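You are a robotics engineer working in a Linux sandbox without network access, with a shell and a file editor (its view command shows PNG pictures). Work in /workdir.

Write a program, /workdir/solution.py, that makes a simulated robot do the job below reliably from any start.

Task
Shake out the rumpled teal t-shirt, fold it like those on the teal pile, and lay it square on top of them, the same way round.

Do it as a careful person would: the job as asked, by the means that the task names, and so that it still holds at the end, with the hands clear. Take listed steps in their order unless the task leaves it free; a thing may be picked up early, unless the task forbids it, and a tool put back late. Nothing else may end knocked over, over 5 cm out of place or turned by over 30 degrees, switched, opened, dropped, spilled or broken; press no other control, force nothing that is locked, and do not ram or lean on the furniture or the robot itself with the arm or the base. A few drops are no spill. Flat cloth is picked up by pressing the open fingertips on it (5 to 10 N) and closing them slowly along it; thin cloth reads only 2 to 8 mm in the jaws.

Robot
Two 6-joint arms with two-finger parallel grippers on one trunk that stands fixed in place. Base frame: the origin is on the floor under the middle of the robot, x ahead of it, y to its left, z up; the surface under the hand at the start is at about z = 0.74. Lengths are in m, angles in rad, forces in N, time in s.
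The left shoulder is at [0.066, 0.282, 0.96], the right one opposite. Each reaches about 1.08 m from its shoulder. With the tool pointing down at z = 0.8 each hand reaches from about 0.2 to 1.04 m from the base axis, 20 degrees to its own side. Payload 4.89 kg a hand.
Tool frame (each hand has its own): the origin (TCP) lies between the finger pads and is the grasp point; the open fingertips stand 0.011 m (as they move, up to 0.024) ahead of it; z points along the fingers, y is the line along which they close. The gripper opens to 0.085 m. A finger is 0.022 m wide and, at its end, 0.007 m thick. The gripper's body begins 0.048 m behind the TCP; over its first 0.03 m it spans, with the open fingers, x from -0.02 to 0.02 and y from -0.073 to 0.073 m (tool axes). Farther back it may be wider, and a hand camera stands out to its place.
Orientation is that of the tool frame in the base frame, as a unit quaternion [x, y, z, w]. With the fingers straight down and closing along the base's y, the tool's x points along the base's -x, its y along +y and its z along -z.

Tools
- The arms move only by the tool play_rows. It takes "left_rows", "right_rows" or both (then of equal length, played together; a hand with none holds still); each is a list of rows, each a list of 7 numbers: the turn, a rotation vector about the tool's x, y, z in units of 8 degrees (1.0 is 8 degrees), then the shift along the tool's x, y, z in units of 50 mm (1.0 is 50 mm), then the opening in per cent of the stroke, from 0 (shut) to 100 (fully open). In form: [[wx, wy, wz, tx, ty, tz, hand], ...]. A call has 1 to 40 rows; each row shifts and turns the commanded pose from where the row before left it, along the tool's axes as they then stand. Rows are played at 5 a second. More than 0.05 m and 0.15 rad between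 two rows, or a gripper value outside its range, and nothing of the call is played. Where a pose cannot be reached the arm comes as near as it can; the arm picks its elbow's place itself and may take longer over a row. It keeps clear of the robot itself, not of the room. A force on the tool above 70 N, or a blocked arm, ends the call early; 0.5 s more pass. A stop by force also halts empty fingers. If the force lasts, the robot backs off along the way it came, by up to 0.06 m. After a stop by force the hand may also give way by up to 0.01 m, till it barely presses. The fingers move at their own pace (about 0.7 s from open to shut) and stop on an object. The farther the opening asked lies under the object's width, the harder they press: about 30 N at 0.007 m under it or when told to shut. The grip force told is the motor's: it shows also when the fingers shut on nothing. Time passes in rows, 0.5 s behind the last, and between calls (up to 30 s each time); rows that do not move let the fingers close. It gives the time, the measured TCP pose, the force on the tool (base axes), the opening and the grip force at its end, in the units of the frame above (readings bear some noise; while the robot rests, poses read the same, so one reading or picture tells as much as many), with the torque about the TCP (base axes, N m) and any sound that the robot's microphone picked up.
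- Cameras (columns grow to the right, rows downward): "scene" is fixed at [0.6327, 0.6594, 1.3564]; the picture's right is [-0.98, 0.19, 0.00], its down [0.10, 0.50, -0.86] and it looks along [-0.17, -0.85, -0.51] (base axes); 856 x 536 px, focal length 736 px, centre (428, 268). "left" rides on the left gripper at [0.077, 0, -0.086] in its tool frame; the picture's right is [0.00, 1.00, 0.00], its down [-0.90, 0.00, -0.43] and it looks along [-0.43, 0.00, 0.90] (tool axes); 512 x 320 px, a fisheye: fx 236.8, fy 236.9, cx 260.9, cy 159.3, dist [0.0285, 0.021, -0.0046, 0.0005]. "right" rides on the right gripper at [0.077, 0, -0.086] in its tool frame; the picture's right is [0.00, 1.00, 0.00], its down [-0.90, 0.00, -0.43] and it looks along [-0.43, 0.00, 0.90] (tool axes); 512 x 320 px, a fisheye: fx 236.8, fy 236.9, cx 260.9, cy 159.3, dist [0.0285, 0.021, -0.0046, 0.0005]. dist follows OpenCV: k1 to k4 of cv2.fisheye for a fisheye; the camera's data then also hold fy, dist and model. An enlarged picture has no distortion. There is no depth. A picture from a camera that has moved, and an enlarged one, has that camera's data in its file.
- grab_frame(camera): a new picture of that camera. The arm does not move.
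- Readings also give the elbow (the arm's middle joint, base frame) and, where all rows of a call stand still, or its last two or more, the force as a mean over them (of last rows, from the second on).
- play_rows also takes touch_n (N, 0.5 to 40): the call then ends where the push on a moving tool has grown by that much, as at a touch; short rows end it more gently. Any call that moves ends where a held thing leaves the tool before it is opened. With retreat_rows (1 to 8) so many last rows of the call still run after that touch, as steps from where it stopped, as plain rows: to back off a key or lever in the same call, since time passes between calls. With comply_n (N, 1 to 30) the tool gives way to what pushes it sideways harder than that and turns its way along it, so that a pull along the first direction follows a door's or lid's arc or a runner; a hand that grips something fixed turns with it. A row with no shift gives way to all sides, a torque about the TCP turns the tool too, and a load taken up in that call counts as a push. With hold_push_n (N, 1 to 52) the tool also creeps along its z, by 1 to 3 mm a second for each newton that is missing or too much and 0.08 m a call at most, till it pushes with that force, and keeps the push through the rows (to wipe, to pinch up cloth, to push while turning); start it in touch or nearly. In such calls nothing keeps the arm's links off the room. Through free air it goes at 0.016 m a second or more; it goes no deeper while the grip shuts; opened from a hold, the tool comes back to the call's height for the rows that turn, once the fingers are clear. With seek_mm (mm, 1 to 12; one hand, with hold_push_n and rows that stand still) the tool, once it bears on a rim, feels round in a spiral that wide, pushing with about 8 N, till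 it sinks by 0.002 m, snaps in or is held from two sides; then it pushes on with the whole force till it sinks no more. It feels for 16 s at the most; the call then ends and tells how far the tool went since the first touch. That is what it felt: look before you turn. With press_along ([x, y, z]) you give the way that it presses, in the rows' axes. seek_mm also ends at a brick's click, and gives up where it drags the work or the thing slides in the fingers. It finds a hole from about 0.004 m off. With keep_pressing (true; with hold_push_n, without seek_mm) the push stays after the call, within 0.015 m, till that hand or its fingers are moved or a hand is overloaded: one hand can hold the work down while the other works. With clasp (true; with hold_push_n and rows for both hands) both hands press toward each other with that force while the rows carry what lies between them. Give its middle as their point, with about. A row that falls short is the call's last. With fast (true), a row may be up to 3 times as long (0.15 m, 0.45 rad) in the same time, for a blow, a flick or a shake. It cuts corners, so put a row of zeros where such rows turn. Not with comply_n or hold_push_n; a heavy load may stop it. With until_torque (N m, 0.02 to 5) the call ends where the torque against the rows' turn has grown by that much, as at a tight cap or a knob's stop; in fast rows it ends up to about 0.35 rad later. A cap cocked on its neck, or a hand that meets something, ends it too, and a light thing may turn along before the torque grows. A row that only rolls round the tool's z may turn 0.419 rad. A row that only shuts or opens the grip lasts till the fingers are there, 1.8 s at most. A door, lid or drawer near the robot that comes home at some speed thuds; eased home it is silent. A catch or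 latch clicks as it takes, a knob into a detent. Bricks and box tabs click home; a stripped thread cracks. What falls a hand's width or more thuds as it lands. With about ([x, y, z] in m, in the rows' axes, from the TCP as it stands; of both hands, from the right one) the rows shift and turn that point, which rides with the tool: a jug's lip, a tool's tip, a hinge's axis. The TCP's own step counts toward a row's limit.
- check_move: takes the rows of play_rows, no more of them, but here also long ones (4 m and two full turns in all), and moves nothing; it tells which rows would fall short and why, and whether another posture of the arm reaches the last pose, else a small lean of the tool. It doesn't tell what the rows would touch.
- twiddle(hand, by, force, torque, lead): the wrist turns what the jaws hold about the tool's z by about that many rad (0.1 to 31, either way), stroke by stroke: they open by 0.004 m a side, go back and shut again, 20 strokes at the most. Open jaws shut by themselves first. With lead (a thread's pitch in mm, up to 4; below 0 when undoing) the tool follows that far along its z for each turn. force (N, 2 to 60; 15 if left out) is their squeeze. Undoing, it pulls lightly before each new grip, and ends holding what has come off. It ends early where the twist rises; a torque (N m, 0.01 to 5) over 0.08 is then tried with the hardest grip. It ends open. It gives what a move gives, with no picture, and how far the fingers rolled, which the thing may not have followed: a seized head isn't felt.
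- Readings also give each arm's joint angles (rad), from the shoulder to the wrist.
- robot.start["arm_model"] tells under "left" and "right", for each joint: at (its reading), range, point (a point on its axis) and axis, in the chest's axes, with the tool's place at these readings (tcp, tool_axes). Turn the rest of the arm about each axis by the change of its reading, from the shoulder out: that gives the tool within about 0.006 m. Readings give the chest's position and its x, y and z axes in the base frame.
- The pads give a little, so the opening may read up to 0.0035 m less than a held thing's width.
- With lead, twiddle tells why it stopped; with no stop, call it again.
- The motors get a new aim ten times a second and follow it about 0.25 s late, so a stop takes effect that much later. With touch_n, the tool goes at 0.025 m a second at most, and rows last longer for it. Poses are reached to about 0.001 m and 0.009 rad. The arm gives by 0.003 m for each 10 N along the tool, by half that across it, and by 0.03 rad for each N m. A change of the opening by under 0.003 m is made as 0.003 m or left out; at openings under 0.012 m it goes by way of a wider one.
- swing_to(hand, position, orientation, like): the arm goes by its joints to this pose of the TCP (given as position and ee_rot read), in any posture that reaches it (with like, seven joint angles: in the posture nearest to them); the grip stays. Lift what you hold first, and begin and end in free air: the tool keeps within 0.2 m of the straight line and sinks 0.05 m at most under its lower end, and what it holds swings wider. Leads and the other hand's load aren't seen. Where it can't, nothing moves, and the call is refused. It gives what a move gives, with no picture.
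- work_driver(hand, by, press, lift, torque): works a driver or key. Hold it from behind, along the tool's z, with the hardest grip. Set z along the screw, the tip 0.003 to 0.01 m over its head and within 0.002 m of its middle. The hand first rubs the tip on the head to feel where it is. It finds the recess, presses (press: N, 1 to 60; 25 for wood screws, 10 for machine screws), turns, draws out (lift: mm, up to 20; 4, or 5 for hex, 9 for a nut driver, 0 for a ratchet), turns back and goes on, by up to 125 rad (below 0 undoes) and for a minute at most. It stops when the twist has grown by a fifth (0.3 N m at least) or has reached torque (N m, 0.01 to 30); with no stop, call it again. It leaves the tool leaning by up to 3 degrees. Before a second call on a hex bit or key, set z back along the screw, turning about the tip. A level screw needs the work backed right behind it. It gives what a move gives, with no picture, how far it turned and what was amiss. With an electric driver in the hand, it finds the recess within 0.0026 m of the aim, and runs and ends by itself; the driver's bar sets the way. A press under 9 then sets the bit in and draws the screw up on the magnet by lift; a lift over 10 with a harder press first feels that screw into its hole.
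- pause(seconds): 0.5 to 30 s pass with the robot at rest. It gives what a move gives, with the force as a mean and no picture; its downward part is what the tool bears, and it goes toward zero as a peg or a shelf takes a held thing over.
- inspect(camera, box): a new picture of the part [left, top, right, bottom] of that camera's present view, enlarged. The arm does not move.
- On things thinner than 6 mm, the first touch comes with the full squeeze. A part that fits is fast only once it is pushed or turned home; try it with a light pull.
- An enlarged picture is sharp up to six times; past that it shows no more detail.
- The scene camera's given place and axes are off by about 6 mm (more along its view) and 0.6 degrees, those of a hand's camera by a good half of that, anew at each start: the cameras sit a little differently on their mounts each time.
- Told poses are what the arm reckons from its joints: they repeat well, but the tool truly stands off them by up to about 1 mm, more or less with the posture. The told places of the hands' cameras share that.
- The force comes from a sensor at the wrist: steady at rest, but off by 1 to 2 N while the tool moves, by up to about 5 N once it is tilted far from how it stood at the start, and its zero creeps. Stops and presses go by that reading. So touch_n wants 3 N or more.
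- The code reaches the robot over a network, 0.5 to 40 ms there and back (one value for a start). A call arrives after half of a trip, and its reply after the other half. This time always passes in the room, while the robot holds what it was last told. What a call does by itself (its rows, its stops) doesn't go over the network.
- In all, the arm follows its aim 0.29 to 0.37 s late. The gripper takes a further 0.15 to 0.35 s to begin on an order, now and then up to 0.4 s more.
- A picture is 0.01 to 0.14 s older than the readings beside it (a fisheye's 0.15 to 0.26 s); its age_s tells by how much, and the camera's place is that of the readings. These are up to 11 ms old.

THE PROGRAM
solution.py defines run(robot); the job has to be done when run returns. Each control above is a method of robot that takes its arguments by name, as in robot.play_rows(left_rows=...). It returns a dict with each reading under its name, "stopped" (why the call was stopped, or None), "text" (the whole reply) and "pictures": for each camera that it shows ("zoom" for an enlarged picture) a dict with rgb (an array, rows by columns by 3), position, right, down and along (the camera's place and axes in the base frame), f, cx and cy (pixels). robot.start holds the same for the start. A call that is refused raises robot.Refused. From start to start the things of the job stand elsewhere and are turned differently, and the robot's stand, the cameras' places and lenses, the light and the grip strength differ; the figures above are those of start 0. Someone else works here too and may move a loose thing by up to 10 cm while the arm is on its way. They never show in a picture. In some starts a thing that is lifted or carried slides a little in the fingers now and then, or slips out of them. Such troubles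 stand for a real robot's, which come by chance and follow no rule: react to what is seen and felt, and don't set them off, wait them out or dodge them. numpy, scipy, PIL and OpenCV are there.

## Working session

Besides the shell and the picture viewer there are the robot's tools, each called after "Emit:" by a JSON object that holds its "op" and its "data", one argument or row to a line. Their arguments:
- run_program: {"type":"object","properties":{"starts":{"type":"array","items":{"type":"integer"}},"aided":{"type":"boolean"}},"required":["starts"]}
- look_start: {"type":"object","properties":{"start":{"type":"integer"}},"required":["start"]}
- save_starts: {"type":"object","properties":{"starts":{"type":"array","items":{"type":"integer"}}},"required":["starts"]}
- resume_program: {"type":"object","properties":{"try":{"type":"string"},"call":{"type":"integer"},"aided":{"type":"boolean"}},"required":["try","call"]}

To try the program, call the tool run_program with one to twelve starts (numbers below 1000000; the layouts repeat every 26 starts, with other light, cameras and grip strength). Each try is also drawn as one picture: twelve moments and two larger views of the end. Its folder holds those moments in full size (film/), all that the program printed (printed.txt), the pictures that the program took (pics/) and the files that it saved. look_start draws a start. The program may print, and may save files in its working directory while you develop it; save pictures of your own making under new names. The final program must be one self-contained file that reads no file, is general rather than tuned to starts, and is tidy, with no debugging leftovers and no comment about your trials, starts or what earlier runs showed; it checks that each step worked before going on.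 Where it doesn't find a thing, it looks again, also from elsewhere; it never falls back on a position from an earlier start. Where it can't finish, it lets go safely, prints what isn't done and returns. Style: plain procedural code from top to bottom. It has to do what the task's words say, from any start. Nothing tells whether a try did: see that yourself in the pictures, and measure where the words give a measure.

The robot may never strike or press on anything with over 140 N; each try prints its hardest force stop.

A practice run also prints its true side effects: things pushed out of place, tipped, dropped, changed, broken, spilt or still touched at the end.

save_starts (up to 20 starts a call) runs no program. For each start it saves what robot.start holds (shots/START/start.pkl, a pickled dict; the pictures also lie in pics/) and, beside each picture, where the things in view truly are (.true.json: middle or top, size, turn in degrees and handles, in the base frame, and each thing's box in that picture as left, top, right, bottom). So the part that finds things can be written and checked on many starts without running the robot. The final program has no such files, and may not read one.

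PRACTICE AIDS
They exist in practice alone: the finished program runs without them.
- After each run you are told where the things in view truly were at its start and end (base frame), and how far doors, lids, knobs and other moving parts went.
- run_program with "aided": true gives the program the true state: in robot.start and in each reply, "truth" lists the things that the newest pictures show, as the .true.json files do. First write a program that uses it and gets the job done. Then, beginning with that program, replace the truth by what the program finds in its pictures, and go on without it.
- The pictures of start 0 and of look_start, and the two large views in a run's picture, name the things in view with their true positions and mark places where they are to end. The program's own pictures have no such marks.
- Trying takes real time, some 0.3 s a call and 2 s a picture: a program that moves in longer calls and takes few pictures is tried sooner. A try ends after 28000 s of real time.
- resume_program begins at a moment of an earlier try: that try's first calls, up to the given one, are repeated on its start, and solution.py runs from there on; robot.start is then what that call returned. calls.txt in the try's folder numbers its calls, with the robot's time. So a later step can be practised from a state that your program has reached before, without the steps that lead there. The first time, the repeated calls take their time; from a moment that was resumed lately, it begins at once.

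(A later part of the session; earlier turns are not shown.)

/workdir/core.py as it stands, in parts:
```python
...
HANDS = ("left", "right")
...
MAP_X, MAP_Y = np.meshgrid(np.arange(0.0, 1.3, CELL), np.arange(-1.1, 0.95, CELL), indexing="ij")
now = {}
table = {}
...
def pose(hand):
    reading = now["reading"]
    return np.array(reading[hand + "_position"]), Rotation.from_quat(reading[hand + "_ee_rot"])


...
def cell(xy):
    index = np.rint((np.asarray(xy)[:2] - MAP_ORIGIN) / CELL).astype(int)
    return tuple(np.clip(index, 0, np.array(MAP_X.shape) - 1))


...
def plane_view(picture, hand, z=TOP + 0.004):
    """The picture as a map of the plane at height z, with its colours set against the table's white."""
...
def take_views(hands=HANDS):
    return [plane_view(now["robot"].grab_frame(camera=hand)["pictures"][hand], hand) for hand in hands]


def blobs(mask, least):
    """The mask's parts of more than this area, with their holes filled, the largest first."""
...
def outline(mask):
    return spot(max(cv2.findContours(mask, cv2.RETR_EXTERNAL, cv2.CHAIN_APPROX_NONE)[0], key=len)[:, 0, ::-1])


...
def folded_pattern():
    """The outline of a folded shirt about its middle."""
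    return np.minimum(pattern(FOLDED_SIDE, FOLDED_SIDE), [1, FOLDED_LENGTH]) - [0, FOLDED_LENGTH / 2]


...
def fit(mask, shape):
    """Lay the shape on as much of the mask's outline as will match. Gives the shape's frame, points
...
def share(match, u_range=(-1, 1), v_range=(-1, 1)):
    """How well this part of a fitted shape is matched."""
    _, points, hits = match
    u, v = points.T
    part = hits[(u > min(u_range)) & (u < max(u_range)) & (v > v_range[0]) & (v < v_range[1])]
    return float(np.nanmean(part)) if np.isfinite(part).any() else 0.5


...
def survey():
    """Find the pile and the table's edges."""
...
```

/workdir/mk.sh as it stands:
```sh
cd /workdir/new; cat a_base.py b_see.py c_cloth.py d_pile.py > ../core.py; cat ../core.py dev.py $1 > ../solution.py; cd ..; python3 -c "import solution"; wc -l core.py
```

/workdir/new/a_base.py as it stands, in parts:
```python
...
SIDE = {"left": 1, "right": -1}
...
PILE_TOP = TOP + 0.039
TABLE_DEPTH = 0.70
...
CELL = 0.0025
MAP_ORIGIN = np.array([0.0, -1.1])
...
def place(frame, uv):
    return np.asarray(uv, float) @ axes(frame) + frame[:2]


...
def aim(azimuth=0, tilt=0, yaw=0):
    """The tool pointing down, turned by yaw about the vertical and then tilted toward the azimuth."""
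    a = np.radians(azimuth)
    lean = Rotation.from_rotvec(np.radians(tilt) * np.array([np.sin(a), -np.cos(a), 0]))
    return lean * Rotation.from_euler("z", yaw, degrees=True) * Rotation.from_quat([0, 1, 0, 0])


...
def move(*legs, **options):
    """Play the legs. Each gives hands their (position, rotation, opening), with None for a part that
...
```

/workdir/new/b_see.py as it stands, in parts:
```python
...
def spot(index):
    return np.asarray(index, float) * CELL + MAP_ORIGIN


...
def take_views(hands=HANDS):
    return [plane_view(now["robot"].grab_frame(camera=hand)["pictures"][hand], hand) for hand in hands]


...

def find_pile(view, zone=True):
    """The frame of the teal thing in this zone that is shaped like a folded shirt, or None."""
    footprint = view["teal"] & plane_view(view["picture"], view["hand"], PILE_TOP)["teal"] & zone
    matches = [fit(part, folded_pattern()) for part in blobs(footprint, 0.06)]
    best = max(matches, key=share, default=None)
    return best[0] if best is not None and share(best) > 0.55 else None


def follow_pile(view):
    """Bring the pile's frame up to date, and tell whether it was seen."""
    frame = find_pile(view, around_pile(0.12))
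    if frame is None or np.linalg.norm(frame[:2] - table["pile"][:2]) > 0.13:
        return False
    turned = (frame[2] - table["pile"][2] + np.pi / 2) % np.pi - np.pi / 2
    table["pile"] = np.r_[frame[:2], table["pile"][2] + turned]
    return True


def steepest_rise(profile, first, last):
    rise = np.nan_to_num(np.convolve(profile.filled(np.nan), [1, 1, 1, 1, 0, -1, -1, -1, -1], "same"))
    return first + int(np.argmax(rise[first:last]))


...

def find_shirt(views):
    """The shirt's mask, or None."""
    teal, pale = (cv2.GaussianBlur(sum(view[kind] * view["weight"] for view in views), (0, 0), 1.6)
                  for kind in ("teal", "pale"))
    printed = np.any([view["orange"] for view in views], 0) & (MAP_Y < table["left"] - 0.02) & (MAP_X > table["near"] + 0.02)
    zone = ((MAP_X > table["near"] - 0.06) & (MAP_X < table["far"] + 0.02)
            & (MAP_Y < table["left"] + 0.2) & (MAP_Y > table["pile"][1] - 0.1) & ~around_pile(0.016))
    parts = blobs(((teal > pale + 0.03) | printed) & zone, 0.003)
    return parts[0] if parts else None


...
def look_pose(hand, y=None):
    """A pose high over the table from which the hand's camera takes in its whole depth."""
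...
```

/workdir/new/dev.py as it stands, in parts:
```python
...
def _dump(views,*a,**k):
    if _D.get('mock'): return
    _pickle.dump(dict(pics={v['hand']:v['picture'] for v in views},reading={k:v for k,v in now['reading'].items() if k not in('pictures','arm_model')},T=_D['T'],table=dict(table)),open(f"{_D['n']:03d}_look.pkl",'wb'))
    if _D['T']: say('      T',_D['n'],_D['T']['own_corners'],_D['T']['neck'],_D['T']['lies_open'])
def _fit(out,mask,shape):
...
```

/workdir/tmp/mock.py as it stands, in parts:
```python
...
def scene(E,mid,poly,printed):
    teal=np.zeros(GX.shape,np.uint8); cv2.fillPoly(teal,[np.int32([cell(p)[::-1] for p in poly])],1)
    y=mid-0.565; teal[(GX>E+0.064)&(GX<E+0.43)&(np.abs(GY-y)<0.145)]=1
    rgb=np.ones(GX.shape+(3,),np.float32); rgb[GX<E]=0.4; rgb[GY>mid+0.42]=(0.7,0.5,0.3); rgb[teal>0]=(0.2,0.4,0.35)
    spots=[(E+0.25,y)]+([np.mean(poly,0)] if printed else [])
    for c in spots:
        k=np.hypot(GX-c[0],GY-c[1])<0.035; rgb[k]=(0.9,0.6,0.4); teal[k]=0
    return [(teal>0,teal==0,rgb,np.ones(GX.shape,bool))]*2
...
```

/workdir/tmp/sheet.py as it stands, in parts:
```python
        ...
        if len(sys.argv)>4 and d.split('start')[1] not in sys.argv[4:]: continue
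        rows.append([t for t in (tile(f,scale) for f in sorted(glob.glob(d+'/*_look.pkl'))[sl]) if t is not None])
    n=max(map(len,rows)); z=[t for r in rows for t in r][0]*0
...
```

```bash
cd /workdir && cat > tmp/off.py <<'EOF'
"""offline helpers: load a look pickle (old or new format) into core's state"""
import pickle,sys,glob,os,time
exec(open('/workdir/core.py').read())
def load(fn,tab=None):
    d=pickle.load(open(fn,'rb')); now['reading']=d.get('reading') or d['r']; now.setdefault('opening',{h:100 for h in HANDS}); now.setdefault('misses',0)
    if tab is None: tab=d['table']
    table.clear(); table.update(tab)
    return d,[plane_view(p,h) for h,p in d['pics'].items()]
def old_survey(rundir):
    fn=sorted(glob.glob(rundir+'/*_look.pkl'))[0]
    d=pickle.load(open(fn,'rb')); now['reading']=d.get('reading') or d['r']
    class R:
        def grab_frame(s,camera): return {'pictures':d['pics']}
    now['robot']=R(); g=globals(); mv=g['move']; g['move']=lambda *a,**k:None
    try: survey()
    finally: g['move']=mv
    return dict(table),d
def tile(d,views,scale=0.8,name='',dy=0.0,marks=True):
    acc=0;n=0
    for v in views:
        c=np.exp(-((MAP_Y-v['picture']['position'][1])/0.2)**2*0.5)+1e-6; wt=v['seen']*c**3; acc=acc+v['rgb']*wt[...,None]; n=n+wt
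    im=np.uint8(np.clip(255*(0.85*acc/(n[...,None]+1e-30))**0.75,0,255)).copy()
    if d.get('T') and marks:
        for k,q in enumerate(d['T']['own_corners']+[d['T']['neck']]):
            cv2.circle(im,tuple(int(a) for a in cell(q)[::-1]),4,[(255,0,0),(255,120,0),(0,0,255),(0,160,255),(255,0,255)][k],-1 if q[2]<0.78 else 1)
    return im
def crop(im,scale,name='',dy=0.0,w=440):
    i0,j0=cell((table['near']-0.1,table['mid']-0.55+dy)); im=im[max(i0,0):i0+320,max(j0,0):j0+w][::-1,::-1]
    o=np.zeros((320,w,3),np.uint8); o[-im.shape[0]:,-im.shape[1]:]=im
    o=cv2.resize(o,None,fx=scale,fy=scale,interpolation=cv2.INTER_AREA); cv2.putText(o,name,(2,14),0,0.5,(255,0,0),1)
    return o
def dots(im,pts,col,r=1):
    for p in pts: cv2.circle(im,tuple(int(a) for a in cell(p)[::-1]),r,col,-1)
def sheet(ts,c,out='/workdir/tmp/m1.png'):
    ts=ts+[ts[0]*0]*(-len(ts)%c)
    cv2.imwrite(out,np.vstack([np.hstack(ts[i:i+c]) for i in range(0,len(ts),c)])[:,:,::-1])
EOF
cat > tmp/t7.py <<'EOF'
exec(open('/workdir/tmp/off.py').read())
for rd in sorted(glob.glob('runs/00[789]_start*')):
    t=time.time()
    try:
        tab,d=old_survey(rd)
        print(rd,{k:np.round(v,3).tolist() for k,v in tab.items()},round(np.degrees(tab['pile'][2]),1),round(time.time()-t,2))
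    except Exception as e: print(rd,repr(e))
EOF
python3 tmp/t7.py; python3 - <<'EOF'
import json,glob
for s in (0,3,6,9,13,17,22):
    f=glob.glob(f'/workdir/shots/{s}/pics/*scene.true.json')[0]
    for t in json.load(open(f)) if isinstance(json.load(open(f)),list) else json.load(open(f)).get('things'):
        print(s,{k:v for k,v in t.items() if k not in('box',)})
    if s==0: continue
    break
EOF
```

```text
runs/007_start13 RuntimeError('the pile was not found')
runs/007_start17 RuntimeError('the pile was not found')
runs/007_start22 RuntimeError('the pile was not found')
runs/007_start3 RuntimeError('the pile was not found')
runs/007_start6 RuntimeError('the pile was not found')
runs/007_start9 {'near': 0.158, 'far': 0.857, 'mid': 0.178, 'pile': [0.414, -0.385, 1.573], 'left': 0.597} 90.1 0.23
runs/008_start0 RuntimeError('the pile was not found')
runs/008_start13 RuntimeError('the pile was not found')
runs/008_start17 RuntimeError('the pile was not found')
runs/008_start22 RuntimeError('the pile was not found')
runs/008_start3 RuntimeError('the pile was not found')
runs/008_start6 RuntimeError('the pile was not found')
runs/009_start0 RuntimeError('the pile was not found')
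runs/009_start13 RuntimeError('the pile was not found')
runs/009_start17 RuntimeError('the pile was not found')
runs/009_start22 RuntimeError('the pile was not found')
runs/009_start3 RuntimeError('the pile was not found')
runs/009_start6 RuntimeError('the pile was not found')
0 {'name': 'teal t-shirt', 'centre': [0.628, -0.004, 0.785], 'corners': [[0.534, -0.047, 0.83], [0.689, -0.095, 0.741], [0.779, 0.047, 0.742], [0.579, 0.134, 0.741]], 'top_z': 0.873, 'own_corners': [[0.626, -0.016, 0.795], [0.713, 0.008, 0.741], [0.65, -0.018, 0.741], [0.625, 0.122, 0.741]], 'lies_open': 0.13, 'neck': [0.632, 0.034, 0.744]}
3 {'name': 'teal t-shirt', 'centre': [0.716, 0.117, 0.785], 'corners': [[0.628, 0.065, 0.826], [0.796, 0.042, 0.741], [0.853, 0.201, 0.742], [0.637, 0.241, 0.741]], 'top_z': 0.873, 'own_corners': [[0.717, 0.105, 0.795], [0.797, 0.148, 0.741], [0.741, 0.108, 0.741], [0.686, 0.239, 0.741]], 'lies_open': 0.13, 'neck': [0.711, 0.156, 0.744]}
```

```bash
cd /workdir && cat > tmp/t8.py <<'EOF'
exec(open('/workdir/tmp/off.py').read())
ts=[]
for rd in sorted(glob.glob('runs/009_start*')):
    d,vs=load(rd+'/003_look.pkl',dict(near=0.1,far=0.9,mid=0))
    v=vs[1]; v2=plane_view(v['picture'],v['hand'],PILE_TOP)
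    fp=v['teal']&v2['teal']
    im=np.uint8(np.clip(v['rgb']*200,0,255)*v['seen'][...,None]).copy()
    for part in blobs(fp,0.03):
        m=fit(part,folded_pattern()); print(rd,list(d['pics']),part.sum()*CELL**2,np.round(m[0],3),share(m))
        dots(im,outline(part),(0,0,255),0); dots(im,place(m[0],m[1]),(255,0,0))
    ts.append(im[::-1,::-1][100:,200:].copy())
sheet(ts,3)
EOF
python3 tmp/t8.py
```

```text
runs/009_start0 ['left', 'right'] 0.077 [ 0.619 -0.488 -1.589] 0.49705798955490643
runs/009_start13 ['left', 'right'] 0.087025 [ 0.538 -0.582 -1.59 ] 0.49120674552263766
runs/009_start13 ['left', 'right'] 0.035500000000000004 [0.493 0.012 1.015] 0.21785462949244983
runs/009_start17 ['left', 'right'] 0.03854375 [ 0.788 -0.54  -1.62 ] 0.42035472649108413
runs/009_start22 ['left', 'right'] 0.05724375 [ 0.685 -0.709 -1.553] 0.36896548382032945
runs/009_start22 ['left', 'right'] 0.03640625 [ 0.723 -0.134  0.561] 0.21180514310535908
runs/009_start3 ['left', 'right'] 0.060943750000000005 [ 0.73  -0.376 -1.6  ] 0.4425541742987581
runs/009_start6 ['left', 'right'] 0.059356250000000006 [ 0.675 -0.439 -1.6  ] 0.49817014529475484
```

View /workdir/tmp/m1.png

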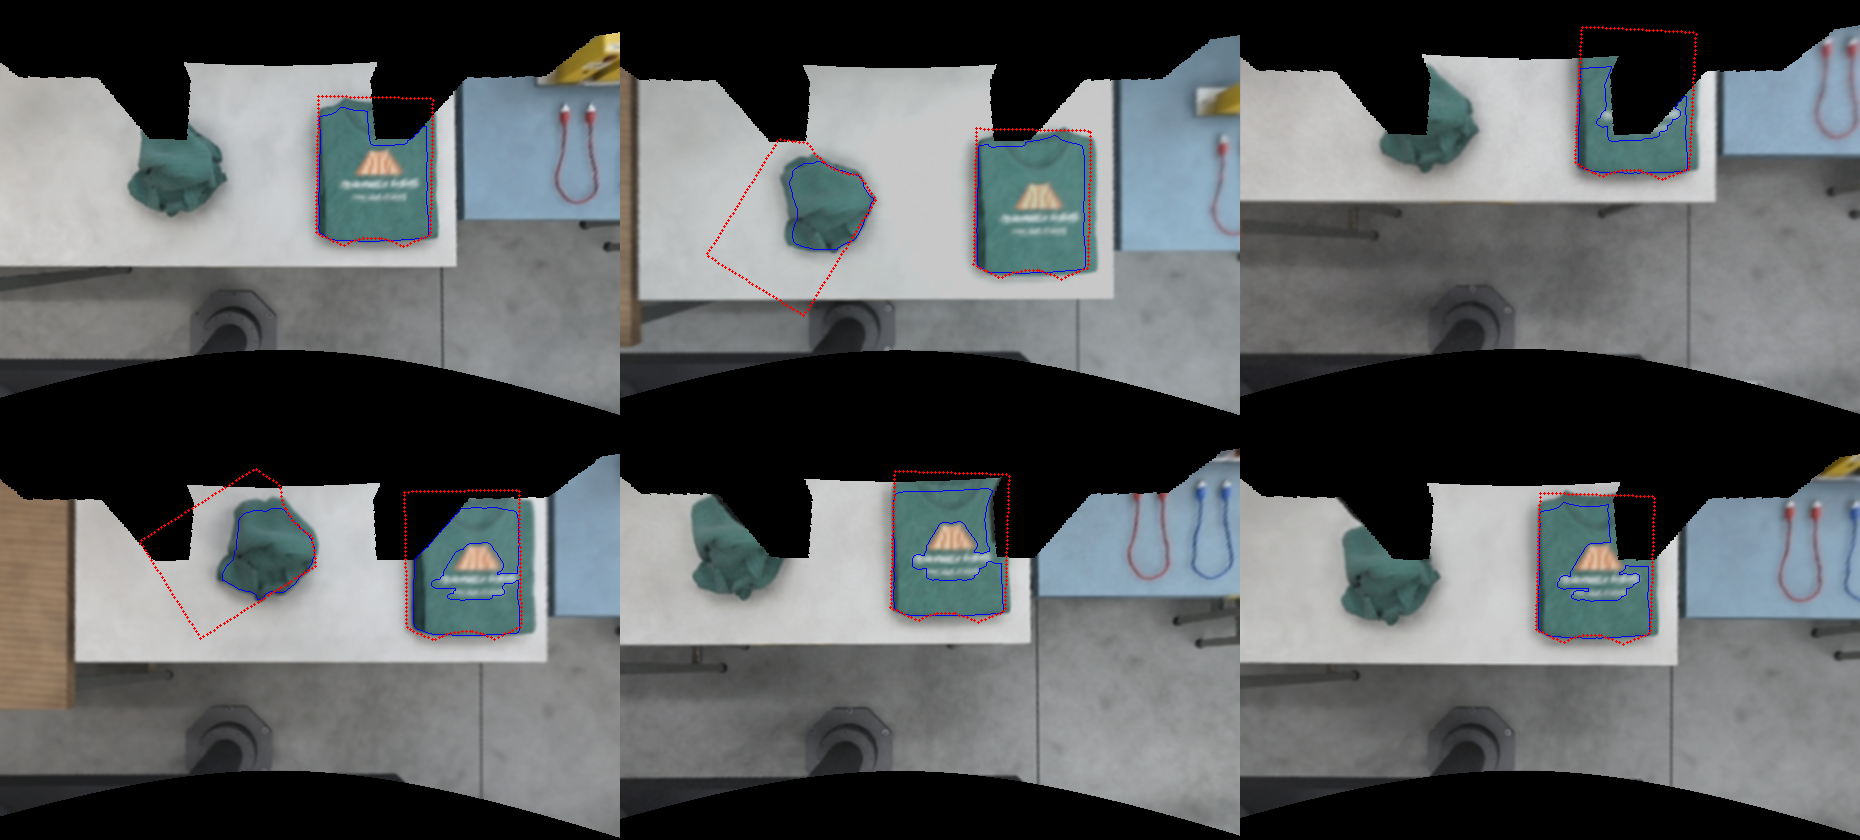

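```bash
cd /workdir && grep -n "def survey" -A32 src/*.py | cut -d- -f3- | head -60; cat > tmp/t8.py <<'EOF'
exec(open('/workdir/tmp/off.py').read())
ts=[]
for rd in sorted(glob.glob('runs/009_start*')):
    fs=sorted(glob.glob(rd+'/*_look.pkl'))
    for fn in fs[1:]:
        d=pickle.load(open(fn,'rb'))
        if len(d['pics'])==2: break
    w=d['W']; d,vs=load(fn,dict(near=w['near'],far=w['far'],mid=w['mid']))
    v=vs[1]; print(fn,w, np.round(v['picture']['position'],3))
    im=np.uint8(np.clip(v['rgb']*200,0,255)*v['seen'][...,None]).copy()
    ts.append(im[::-1,::-1][:420,200:].copy())
sheet(ts,3)
EOF
python3 tmp/t8.py
```

```text
src/see.py:58:def survey(vs):
    parts=blobs(merged(vs),0.015)
    printed=np.any([v[3]&(v[2][...,0]>1.35*v[2][...,2])&(v[2][...,0]>0.6) for v in vs],0)
    pile=max(parts,key=lambda m:(printed&(m>0)).sum())
    o=outline(pile); lo,hi=o.min(0),o.max(0)
    W['pile']=(lo,hi)
    rgb=np.ma.mean(np.ma.array([v[2] for v in vs],mask=[np.repeat((~v[3]|v[0])[...,None],3,-1) for v in vs]),0)
    (i0,j0),(i1,j1)=cell(lo),cell((hi[0],hi[1]+0.7))
    W['near']=spot((step_at(np.ma.median(rgb[:,j0:j1,1],1).filled(np.nan),max(5,i0-56),i0),0))[0]
    W['left']=spot((0,step_at(-np.ma.median(rgb[i0:i1,:,2],0).filled(np.nan),j1-40,min(j1+160,GX.shape[1]-5))))[1]
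    W['right']=hi[1]; W['mid']=(W['left']+W['right'])/2; W['far']=W['near']+0.7
def orange(v): return v[3]&(v[2][...,0]>1.3*v[2][...,2])&(v[2][...,0]>0.55)
def averaged(vs):
    yes,no=(cv2.GaussianBlur(np.sum([v[k] for v in vs],0,dtype=np.float32),(0,0),1.6) for k in (0,1))
    return yes>no+0.05
def shirt_mask(vs):
    lo,hi=W['pile']
    zone=(GX>W['near']-0.06)&(GX<W['far']+0.02)&(GY<W['left']+0.2)&(GY>lo[1])
    zone&=~((GX>lo[0]-0.02)&(GX<hi[0]+0.03)&(GY<hi[1]+0.012))
    printed=np.any([orange(v) for v in vs],0)&(GY<W['left']-0.02)&(GX>W['near']+0.02)
    parts=blobs((averaged(vs)|printed)&zone,0.003)
    return parts[0] if parts else None
def edge_point(m,p,d,reach=0.06):
    for t in np.arange(-reach,reach,RES/2):
        if m[cell(p+t*d)]: return p+t*d
def inward(m,p,r=0.05):
    q=spot(np.argwhere(m)); q=q[np.linalg.norm(q-p,axis=1)<r]
    return unit(q.mean(0)-p)
runs/009_start0/016_look.pkl {'pile': (array([ 0.4525, -0.645 ]), array([ 0.8025, -0.3475])), 'near': np.float64(0.385), 'left': np.float64(0.4849999999999999), 'right': np.float64(-0.34750000000000003), 'mid': np.float64(0.06874999999999992), 'far': np.float64(1.085)} [ 0.518 -0.152  1.414]
runs/009_start13/022_look.pkl {'pile': (array([ 0.3625, -0.7425]), array([ 0.715, -0.445])), 'near': np.float64(0.2975), 'left': np.float64(0.4075), 'right': np.float64(-0.44500000000000006), 'mid': np.float64(-0.018750000000000044), 'far': np.float64(0.9974999999999999)} [ 0.432 -0.24   1.414]
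runs/009_start17/016_look.pkl {'pile': (array([ 0.615, -0.705]), array([ 0.95 , -0.395])), 'near': np.float64(0.5449999999999999), 'left': np.float64(0.4524999999999999), 'right': np.float64(-0.39500000000000013), 'mid': np.float64(0.028749999999999887), 'far': np.float64(1.2449999999999999)} [ 0.515 -0.192  1.401]
runs/009_start22/024_look.pkl {'pile': (array([ 0.515, -0.885]), array([ 0.8725, -0.6075])), 'near': np.float64(0.445), 'left': np.float64(0.25749999999999984), 'right': np.float64(-0.6075000000000002), 'mid': np.float64(-0.17500000000000016), 'far': np.float64(1.145)} [ 0.528 -0.395  1.409]
runs/009_start3/022_look.pkl {'pile': (array([ 0.56, -0.55]), array([ 0.9125, -0.235 ])), 'near': np.float64(0.49000000000000005), 'left': np.float64(0.6125), 'right': np.float64(-0.2350000000000001), 'mid': np.float64(0.18874999999999997), 'far': np.float64(1.19)} [ 0.514 -0.028  1.396]
runs/009_start6/022_look.pkl {'pile': (array([ 0.51  , -0.6275]), array([ 0.8675, -0.3075])), 'near': np.float64(0.44), 'left': np.float64(0.5525), 'right': np.float64(-0.3075000000000001), 'mid': np.float64(0.12249999999999994), 'far': np.float64(1.14)} [ 0.528 -0.094  1.41 ]
```

View /workdir/tmp/m1.png

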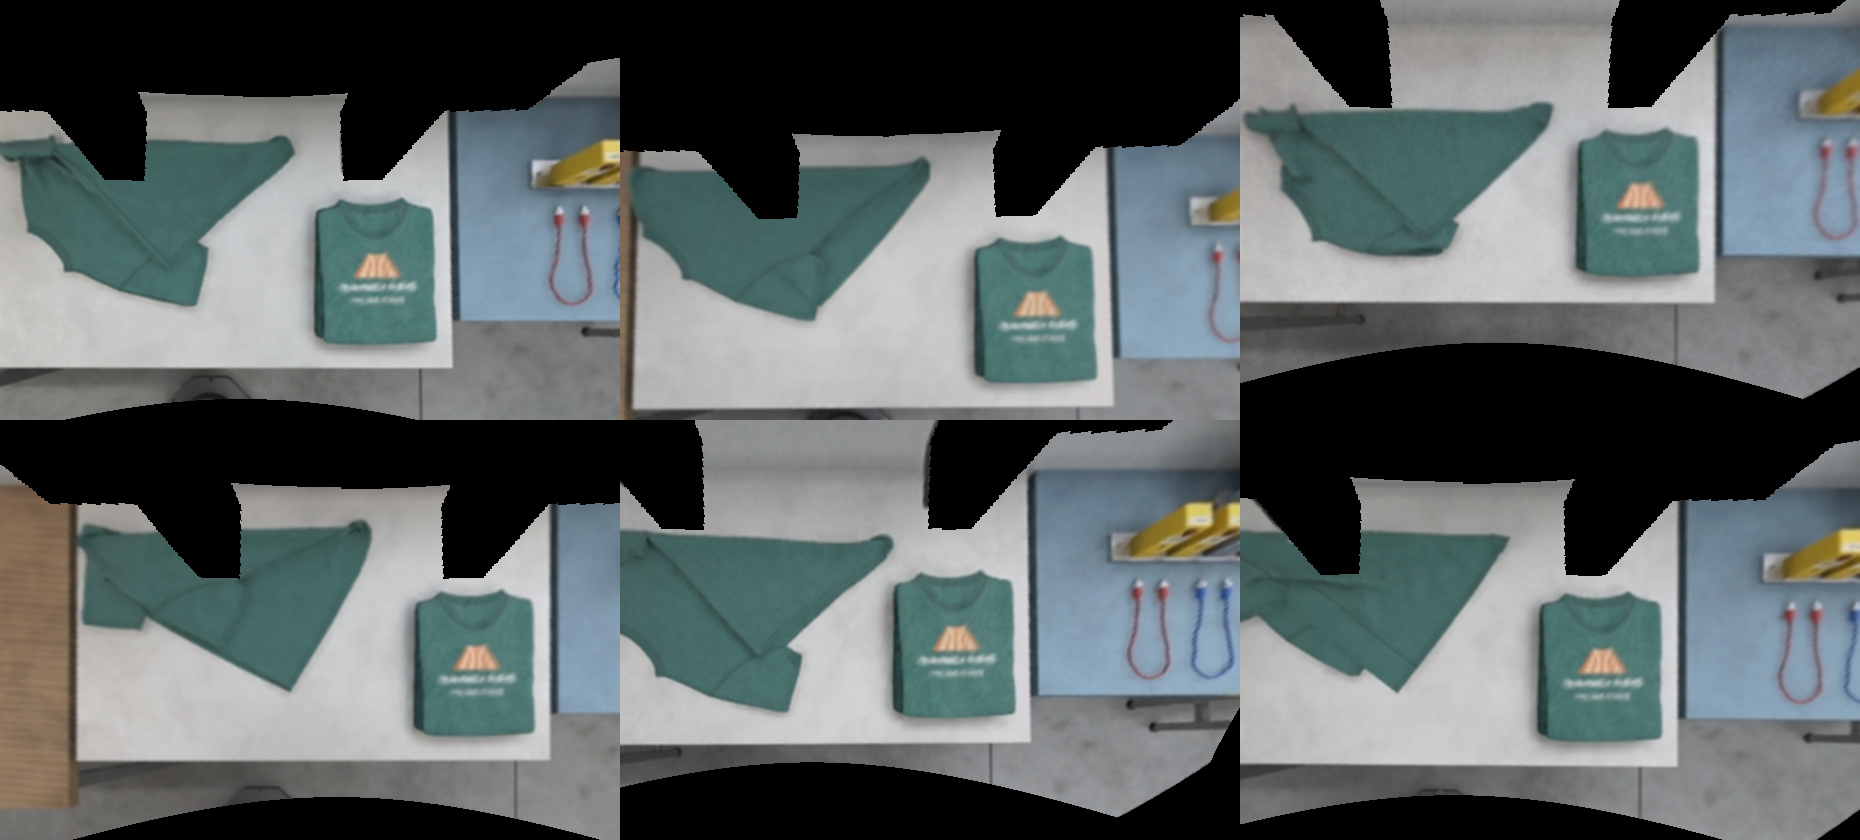

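```bash
cd /workdir && python3 - <<'EOF'
import re
p='new/b_see.py'; s=open(p).read()
old=s[s.index('def find_pile('):s.index('def follow_pile(')]
new='''def solid(mask):
    return sum(blobs(mask, 0.003), np.zeros(mask.shape, np.uint8))


def find_pile(view, zone=True):
    """The frame of the teal thing in this zone that is shaped like a folded shirt, or None."""
    footprint = solid(view["teal"]) & solid(plane_view(view["picture"], view["hand"], PILE_TOP)["teal"]) & zone
    best = max((fit(part, folded_pattern()) for part in blobs(footprint, 0.06)), key=share, default=None)
    return best[0] if best is not None and share(best) > 0.55 else None


'''
s=s.replace(old,new)
old=s[s.index('def steepest_rise('):s.index('def find_shirt(')]
new='''def first_drop(profile):
    """The index of the first marked fall in this profile."""
    fall = np.nan_to_num(np.convolve(profile.filled(np.nan), [-1, -1, -1, -1, 0, 1, 1, 1, 1], "valid"))
    first = np.argmax(fall >= 0.35 * fall.max())
    return 4 + first + int(np.argmax(fall[first:first + 6]))


def measure_table(views, pile):
    """Find the table's edges, going out from the pile's outline."""
    (i0, j0), (i1, j1) = cell(pile.min(0)), cell(pile.max(0) + [0, 0.5])
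    hidden = [np.repeat((~view["seen"] | view["teal"])[..., None], 3, -1) for view in views]
    rgb = np.ma.mean(np.ma.array([view["rgb"] for view in views], mask=hidden), 0)
    near = i0 - first_drop(np.ma.median(rgb[max(0, i0 - 56):i0 + 1, j0:j1, 1], 1)[::-1])
    left = j1 + first_drop(np.ma.median(rgb[i0:i1, j1:j1 + 240, 2], 0))
    table["near"], table["left"] = spot((near, left))
    table["far"] = table["near"] + TABLE_DEPTH
    table["mid"] = (table["left"] + pile[:, 1].max()) / 2


def survey():
    """Find the table's edges and the pile."""
    for x, y in ((0.5, 0), (0.56, -0.15), (0.44, 0.15)):
        table.update(near=0.1, far=0.9, mid=y)
        move({hand: (np.array([x, y + 0.25 * SIDE[hand], 1.3]), aim(0, -10), 100) for hand in HANDS}, fast=True)
        views = take_views()
        parts = blobs(views[0]["teal"] | views[1]["teal"], 0.03)
        if parts:
            measure_table(views, outline(max(parts, key=lambda part: share(fit(part, folded_pattern())))))
            move({hand: look_pose(hand, table["mid"] - 0.03 + 0.3 * SIDE[hand]) for hand in HANDS}, fast=True)
            table["pile"] = table["home"] = find_pile(take_views(["right"])[0])
            if table["pile"] is not None:
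                return
    raise RuntimeError("the pile was not found")


'''
s=s.replace(old,new)
open(p,'w').write(s)
EOF
sh mk.sh
cat > tmp/t7.py <<'EOF'
exec(open('/workdir/tmp/off.py').read())
for rd in sorted(glob.glob('runs/00[789]_start*')):
    fs=sorted(glob.glob(rd+'/*_look.pkl'))
    d,vs=load(fs[0],dict(near=0.1,far=0.9,mid=0))
    parts = blobs(vs[0]["teal"] | vs[1]["teal"], 0.03)
    sc=[round(share(fit(p,folded_pattern())),2) for p in parts]
    measure_table(vs,outline(parts[int(np.argmax(sc))])); tab=dict(table)
    print(rd,sc,{k:round(float(v),3) for k,v in tab.items()})
    for fn in fs[1:]:
        d=pickle.load(open(fn,'rb'))
        if len(d['pics'])<2: continue
        d,vs=load(fn,tab); view=vs[1]
        footprint = solid(view["teal"]) & solid(plane_view(view["picture"], view["hand"], PILE_TOP)["teal"])
        ms=[fit(p,folded_pattern()) for p in blobs(footprint,0.06)]
        print('     ',fn[-12:],[(np.round(m[0][:2],4).tolist(),round(np.degrees(m[0][2]),1),round(share(m),2)) for m in ms])
EOF
python3 tmp/t7.py
```

```text
1017 core.py
runs/007_start13 [0.64, 0.27] {'near': 0.288, 'far': 0.988, 'mid': -0.015, 'left': 0.41}
      024_look.pkl [([0.6665, -0.1796], np.float64(86.6), 0.32), ([0.524, -0.5777], np.float64(91.5), 0.51)]
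      034_look.pkl []
runs/007_start17 [0.45, 0.25] {'near': 0.535, 'far': 1.235, 'mid': 0.03, 'left': 0.452}
      018_look.pkl [([0.7944, 0.0325], np.float64(-104.3), 0.34), ([0.7646, -0.5315], np.float64(91.9), 0.52)]
      028_look.pkl [([0.8321, 0.1148], np.float64(165.3), 0.27), ([0.768, -0.5337], np.float64(91.0), 0.54)]
runs/007_start22 [0.49, 0.24] {'near': 0.445, 'far': 1.145, 'mid': -0.165, 'left': 0.255}
      026_look.pkl [([0.8536, -0.2692], np.float64(-131.0), 0.43), ([0.6678, -0.7217], np.float64(91.2), 0.49)]
      036_look.pkl [([0.806, -0.2591], np.float64(93.9), 0.36), ([0.6597, -0.7223], np.float64(91.4), 0.5)]
runs/007_start3 [0.46, 0.28] {'near': 0.49, 'far': 1.19, 'mid': 0.19, 'left': 0.615}
      024_look.pkl [([0.7921, 0.1895], np.float64(-112.1), 0.3), ([0.7097, -0.3657], np.float64(91.5), 0.5)]
      034_look.pkl [([0.8164, 0.2493], np.float64(-7.1), 0.41), ([0.7122, -0.3664], np.float64(92.1), 0.5)]
runs/007_start6 [0.62, 0.21] {'near': 0.435, 'far': 1.135, 'mid': 0.124, 'left': 0.547}
      018_look.pkl [([0.7325, 0.1486], np.float64(-12.0), 0.36), ([0.6635, -0.4372], np.float64(90.6), 0.6)]
      028_look.pkl [([0.7769, 0.0545], np.float64(89.5), 0.34), ([0.6576, -0.4379], np.float64(90.8), 0.62)]
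runs/007_start9 [0.66, 0.27] {'near': 0.19, 'far': 0.89, 'mid': 0.175, 'left': 0.597}
      024_look.pkl [([0.6203, 0.0048], np.float64(-178.4), 0.36), ([0.4118, -0.3759], np.float64(90.9), 0.5)]
      034_look.pkl [([0.6366, 0.0112], np.float64(-179.8), 0.43), ([0.4115, -0.3769], np.float64(91.4), 0.5)]
runs/008_start0 [0.6, 0.22] {'near': 0.385, 'far': 1.085, 'mid': 0.074, 'left': 0.485}
      024_look.pkl [([0.7275, 0.0367], np.float64(-107.9), 0.32), ([0.6105, -0.4743], np.float64(91.3), 0.53)]
      035_look.pkl [([0.5373, 0.1914], np.float64(-178.8), 0.31), ([0.6162, -0.4757], np.float64(91.7), 0.53)]
runs/008_start13 [0.64, 0.27] {'near': 0.288, 'far': 0.988, 'mid': -0.016, 'left': 0.41}
      022_look.pkl [([0.6906, -0.145], np.float64(87.1), 0.27), ([0.5198, -0.5761], np.float64(92.0), 0.51)]
runs/008_start17 [0.41, 0.23] {'near': 0.537, 'far': 1.237, 'mid': 0.032, 'left': 0.455}
      016_look.pkl [([0.7907, 0.0263], np.float64(-109.2), 0.34), ([0.7696, -0.5318], np.float64(91.3), 0.52)]
      027_look.pkl [([0.7701, -0.5306], np.float64(91.6), 0.51)]
runs/008_start22 [0.49, 0.24] {'near': 0.443, 'far': 1.143, 'mid': -0.164, 'left': 0.257}
      024_look.pkl [([0.838, -0.2632], np.float64(-118.2), 0.47), ([0.6636, -0.7179], np.float64(91.8), 0.48)]
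runs/008_start3 [0.45, 0.28] {'near': 0.492, 'far': 1.192, 'mid': 0.191, 'left': 0.617}
      022_look.pkl [([0.7179, 0.125], np.float64(-100.3), 0.28), ([0.709, -0.3654], np.float64(92.4), 0.5)]
      033_look.pkl [([0.6497, 0.0729], np.float64(-4.5), 0.42), ([0.7115, -0.3651], np.float64(92.4), 0.5)]
      044_look.pkl [([0.7112, -0.3648], np.float64(92.3), 0.51)]
runs/008_start6 [0.62, 0.21] {'near': 0.435, 'far': 1.135, 'mid': 0.124, 'left': 0.547}
      016_look.pkl [([0.7809, 0.0728], np.float64(-108.4), 0.34), ([0.6556, -0.4354], np.float64(90.5), 0.6)]
      027_look.pkl [([0.593, 0.0338], np.float64(95.3), 0.48), ([0.665, -0.4373], np.float64(90.5), 0.6)]
runs/009_start0 [0.61, 0.23] {'near': 0.385, 'far': 1.085, 'mid': 0.074, 'left': 0.485}
      016_look.pkl [([0.7317, 0.053], np.float64(-106.1), 0.32), ([0.6006, -0.4727], np.float64(91.6), 0.53)]
      030_look.pkl [([0.6154, 0.2184], np.float64(-85.5), 0.36), ([0.6177, -0.4757], np.float64(91.6), 0.53)]
runs/009_start13 [0.63, 0.27] {'near': 0.297, 'far': 0.997, 'mid': -0.018, 'left': 0.407}
      022_look.pkl [([0.6847, -0.1505], np.float64(89.0), 0.26), ([0.5051, -0.5714], np.float64(92.3), 0.5)]
      036_look.pkl [([0.5703, -0.1824], np.float64(85.4), 0.41), ([0.5246, -0.5779], np.float64(91.3), 0.51)]
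      050_look.pkl [([0.4774, 0.1449], np.float64(174.9), 0.42), ([0.5203, -0.5714], np.float64(91.8), 0.49)]
      063_look.pkl [([0.4977, -0.2202], np.float64(93.6), 0.6), ([0.5215, -0.5715], np.float64(92.4), 0.49)]
      071_look.pkl [([0.4009, 0.0756], np.float64(-178.7), 0.64), ([0.5202, -0.5784], np.float64(91.1), 0.56)]
      079_look.pkl [([0.5249, -0.5809], np.float64(90.7), 0.57), ([0.4039, 0.0818], np.float64(-178.6), 0.7)]
runs/009_start17 [0.46, 0.24] {'near': 0.537, 'far': 1.237, 'mid': 0.031, 'left': 0.452}
      016_look.pkl [([0.8461, 0.1444], np.float64(-178.8), 0.37), ([0.764, -0.5308], np.float64(91.0), 0.52)]
      030_look.pkl [([0.7414, 0.1819], np.float64(173.8), 0.33), ([0.7708, -0.5325], np.float64(91.5), 0.51)]
runs/009_start22 [0.5, 0.24] {'near': 0.445, 'far': 1.145, 'mid': -0.164, 'left': 0.257}
      024_look.pkl [([0.8321, -0.2354], np.float64(-120.2), 0.46), ([0.6668, -0.7195], np.float64(92.1), 0.48)]
      038_look.pkl [([0.6195, -0.2771], np.float64(-0.0), 0.44), ([0.666, -0.7195], np.float64(91.2), 0.48)]
      052_look.pkl [([0.624, -0.2908], np.float64(1.0), 0.44), ([0.6676, -0.7191], np.float64(91.9), 0.48)]
      066_look.pkl [([0.6459, -0.3314], np.float64(-82.1), 0.4), ([0.6645, -0.7175], np.float64(91.8), 0.47)]
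      080_look.pkl [([0.6584, -0.317], np.float64(93.2), 0.48), ([0.6624, -0.7149], np.float64(92.1), 0.46)]
runs/009_start3 [0.49, 0.27] {'near': 0.49, 'far': 1.19, 'mid': 0.189, 'left': 0.613}
      022_look.pkl [([0.7653, 0.1239], np.float64(-105.7), 0.32), ([0.7099, -0.3693], np.float64(92.4), 0.51)]
      036_look.pkl [([0.6547, 0.3131], np.float64(-173.6), 0.4), ([0.7071, -0.3654], np.float64(92.0), 0.49)]
      050_look.pkl [([0.6958, 0.2379], np.float64(156.2), 0.31), ([0.7082, -0.3663], np.float64(92.5), 0.5)]
      064_look.pkl [([0.6664, 0.0413], np.float64(94.9), 0.5), ([0.7118, -0.3665], np.float64(92.0), 0.51)]
      078_look.pkl [([0.6584, 0.0448], np.float64(95.7), 0.52), ([0.7103, -0.3657], np.float64(91.9), 0.51)]
runs/009_start6 [0.63, 0.2] {'near': 0.438, 'far': 1.137, 'mid': 0.127, 'left': 0.552}
      022_look.pkl [([0.8027, 0.0937], np.float64(-127.5), 0.37), ([0.6623, -0.4363], np.float64(90.5), 0.61)]
      036_look.pkl [([0.611, 0.2731], np.float64(-175.5), 0.43), ([0.6654, -0.4363], np.float64(90.6), 0.6)]
      049_look.pkl [([0.6566, 0.0018], np.float64(100.5), 0.38), ([0.6648, -0.4376], np.float64(90.5), 0.61)]
      057_look.pkl [([0.5916, 0.0426], np.float64(5.9), 0.46), ([0.664, -0.4373], np.float64(90.4), 0.59)]
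      065_look.pkl [([0.5693, 0.3112], np.float64(74.0), 0.46), ([0.6678, -0.4375], np.float64(90.1), 0.61)]
```

```bash
cd /workdir && cat > tmp/t8.py <<'EOF'
exec(open('/workdir/tmp/off.py').read())
import json
ts=[]
for rd,n in (('009_start13',36),('009_start6',36),('009_start3',36),('009_start17',30)):
    st=rd.split('start')[1]
    tr=json.load(open(glob.glob(f'/workdir/shots/{st}/pics/*scene.true.json')[0]))
    tr=tr if isinstance(tr,list) else tr['things']
    for t in tr:
        if t['name']!='teal t-shirt': print(st,{k:v for k,v in t.items() if k!='box'})
    d=pickle.load(open(f'runs/{rd}/{n:03d}_look.pkl','rb')); w=d['W']
    d,vs=load(f'runs/{rd}/{n:03d}_look.pkl',dict(near=w['near'],far=w['far'],mid=w['mid']))
    v=vs[1]; v2=plane_view(v['picture'],v['hand'],PILE_TOP)
    fp=solid(v['teal'])&solid(v2['teal'])
    im=np.uint8(np.clip(v2['rgb']*250,0,255)*v2['seen'][...,None]).copy()
    part=min(blobs(fp,0.06),key=lambda p:outline(p)[:,1].min())
    m=fit(part,folded_pattern()); c=cell(m[0]); K=4
    im=cv2.resize(im[c[0]-100:c[0]+100,c[1]-80:c[1]+80],None,fx=K,fy=K,interpolation=cv2.INTER_CUBIC)
    def dd(pts,col,r=1):
        for p in pts:
            q=((np.asarray(p)[:2]-MAP_ORIGIN)/CELL-[c[0]-100,c[1]-80]+0.5)*K
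            cv2.circle(im,(int(q[1]),int(q[0])),r,col,-1)
    dd(outline(part),(0,0,255)); dd(place(m[0],m[1]),(255,0,0),2)
    ts.append(cv2.resize(im[::-1,::-1],None,fx=0.7,fy=0.7,interpolation=cv2.INTER_AREA))
sheet(ts,4)
EOF
python3 tmp/t8.py
```

```text
13 {'name': 'folded teal t-shirt', 'centre': [0.541, -0.584, 0.769], 'size': [0.286, 0.372, 0.02], 'yaw': -89.0, 'tilt': 0, 'foot_top_z': [0.76, 0.779]}
13 {'name': 'folded teal t-shirt', 'centre': [0.558, -0.579, 0.749], 'size': [0.286, 0.372, 0.02], 'yaw': -91.0, 'tilt': 0, 'foot_top_z': [0.736, 0.762]}
6 {'name': 'folded teal t-shirt', 'centre': [0.691, -0.434, 0.769], 'size': [0.286, 0.372, 0.02], 'yaw': -89.0, 'tilt': 0, 'foot_top_z': [0.76, 0.779]}
6 {'name': 'folded teal t-shirt', 'centre': [0.708, -0.429, 0.749], 'size': [0.286, 0.372, 0.02], 'yaw': -91.0, 'tilt': 0, 'foot_top_z': [0.736, 0.762]}
```

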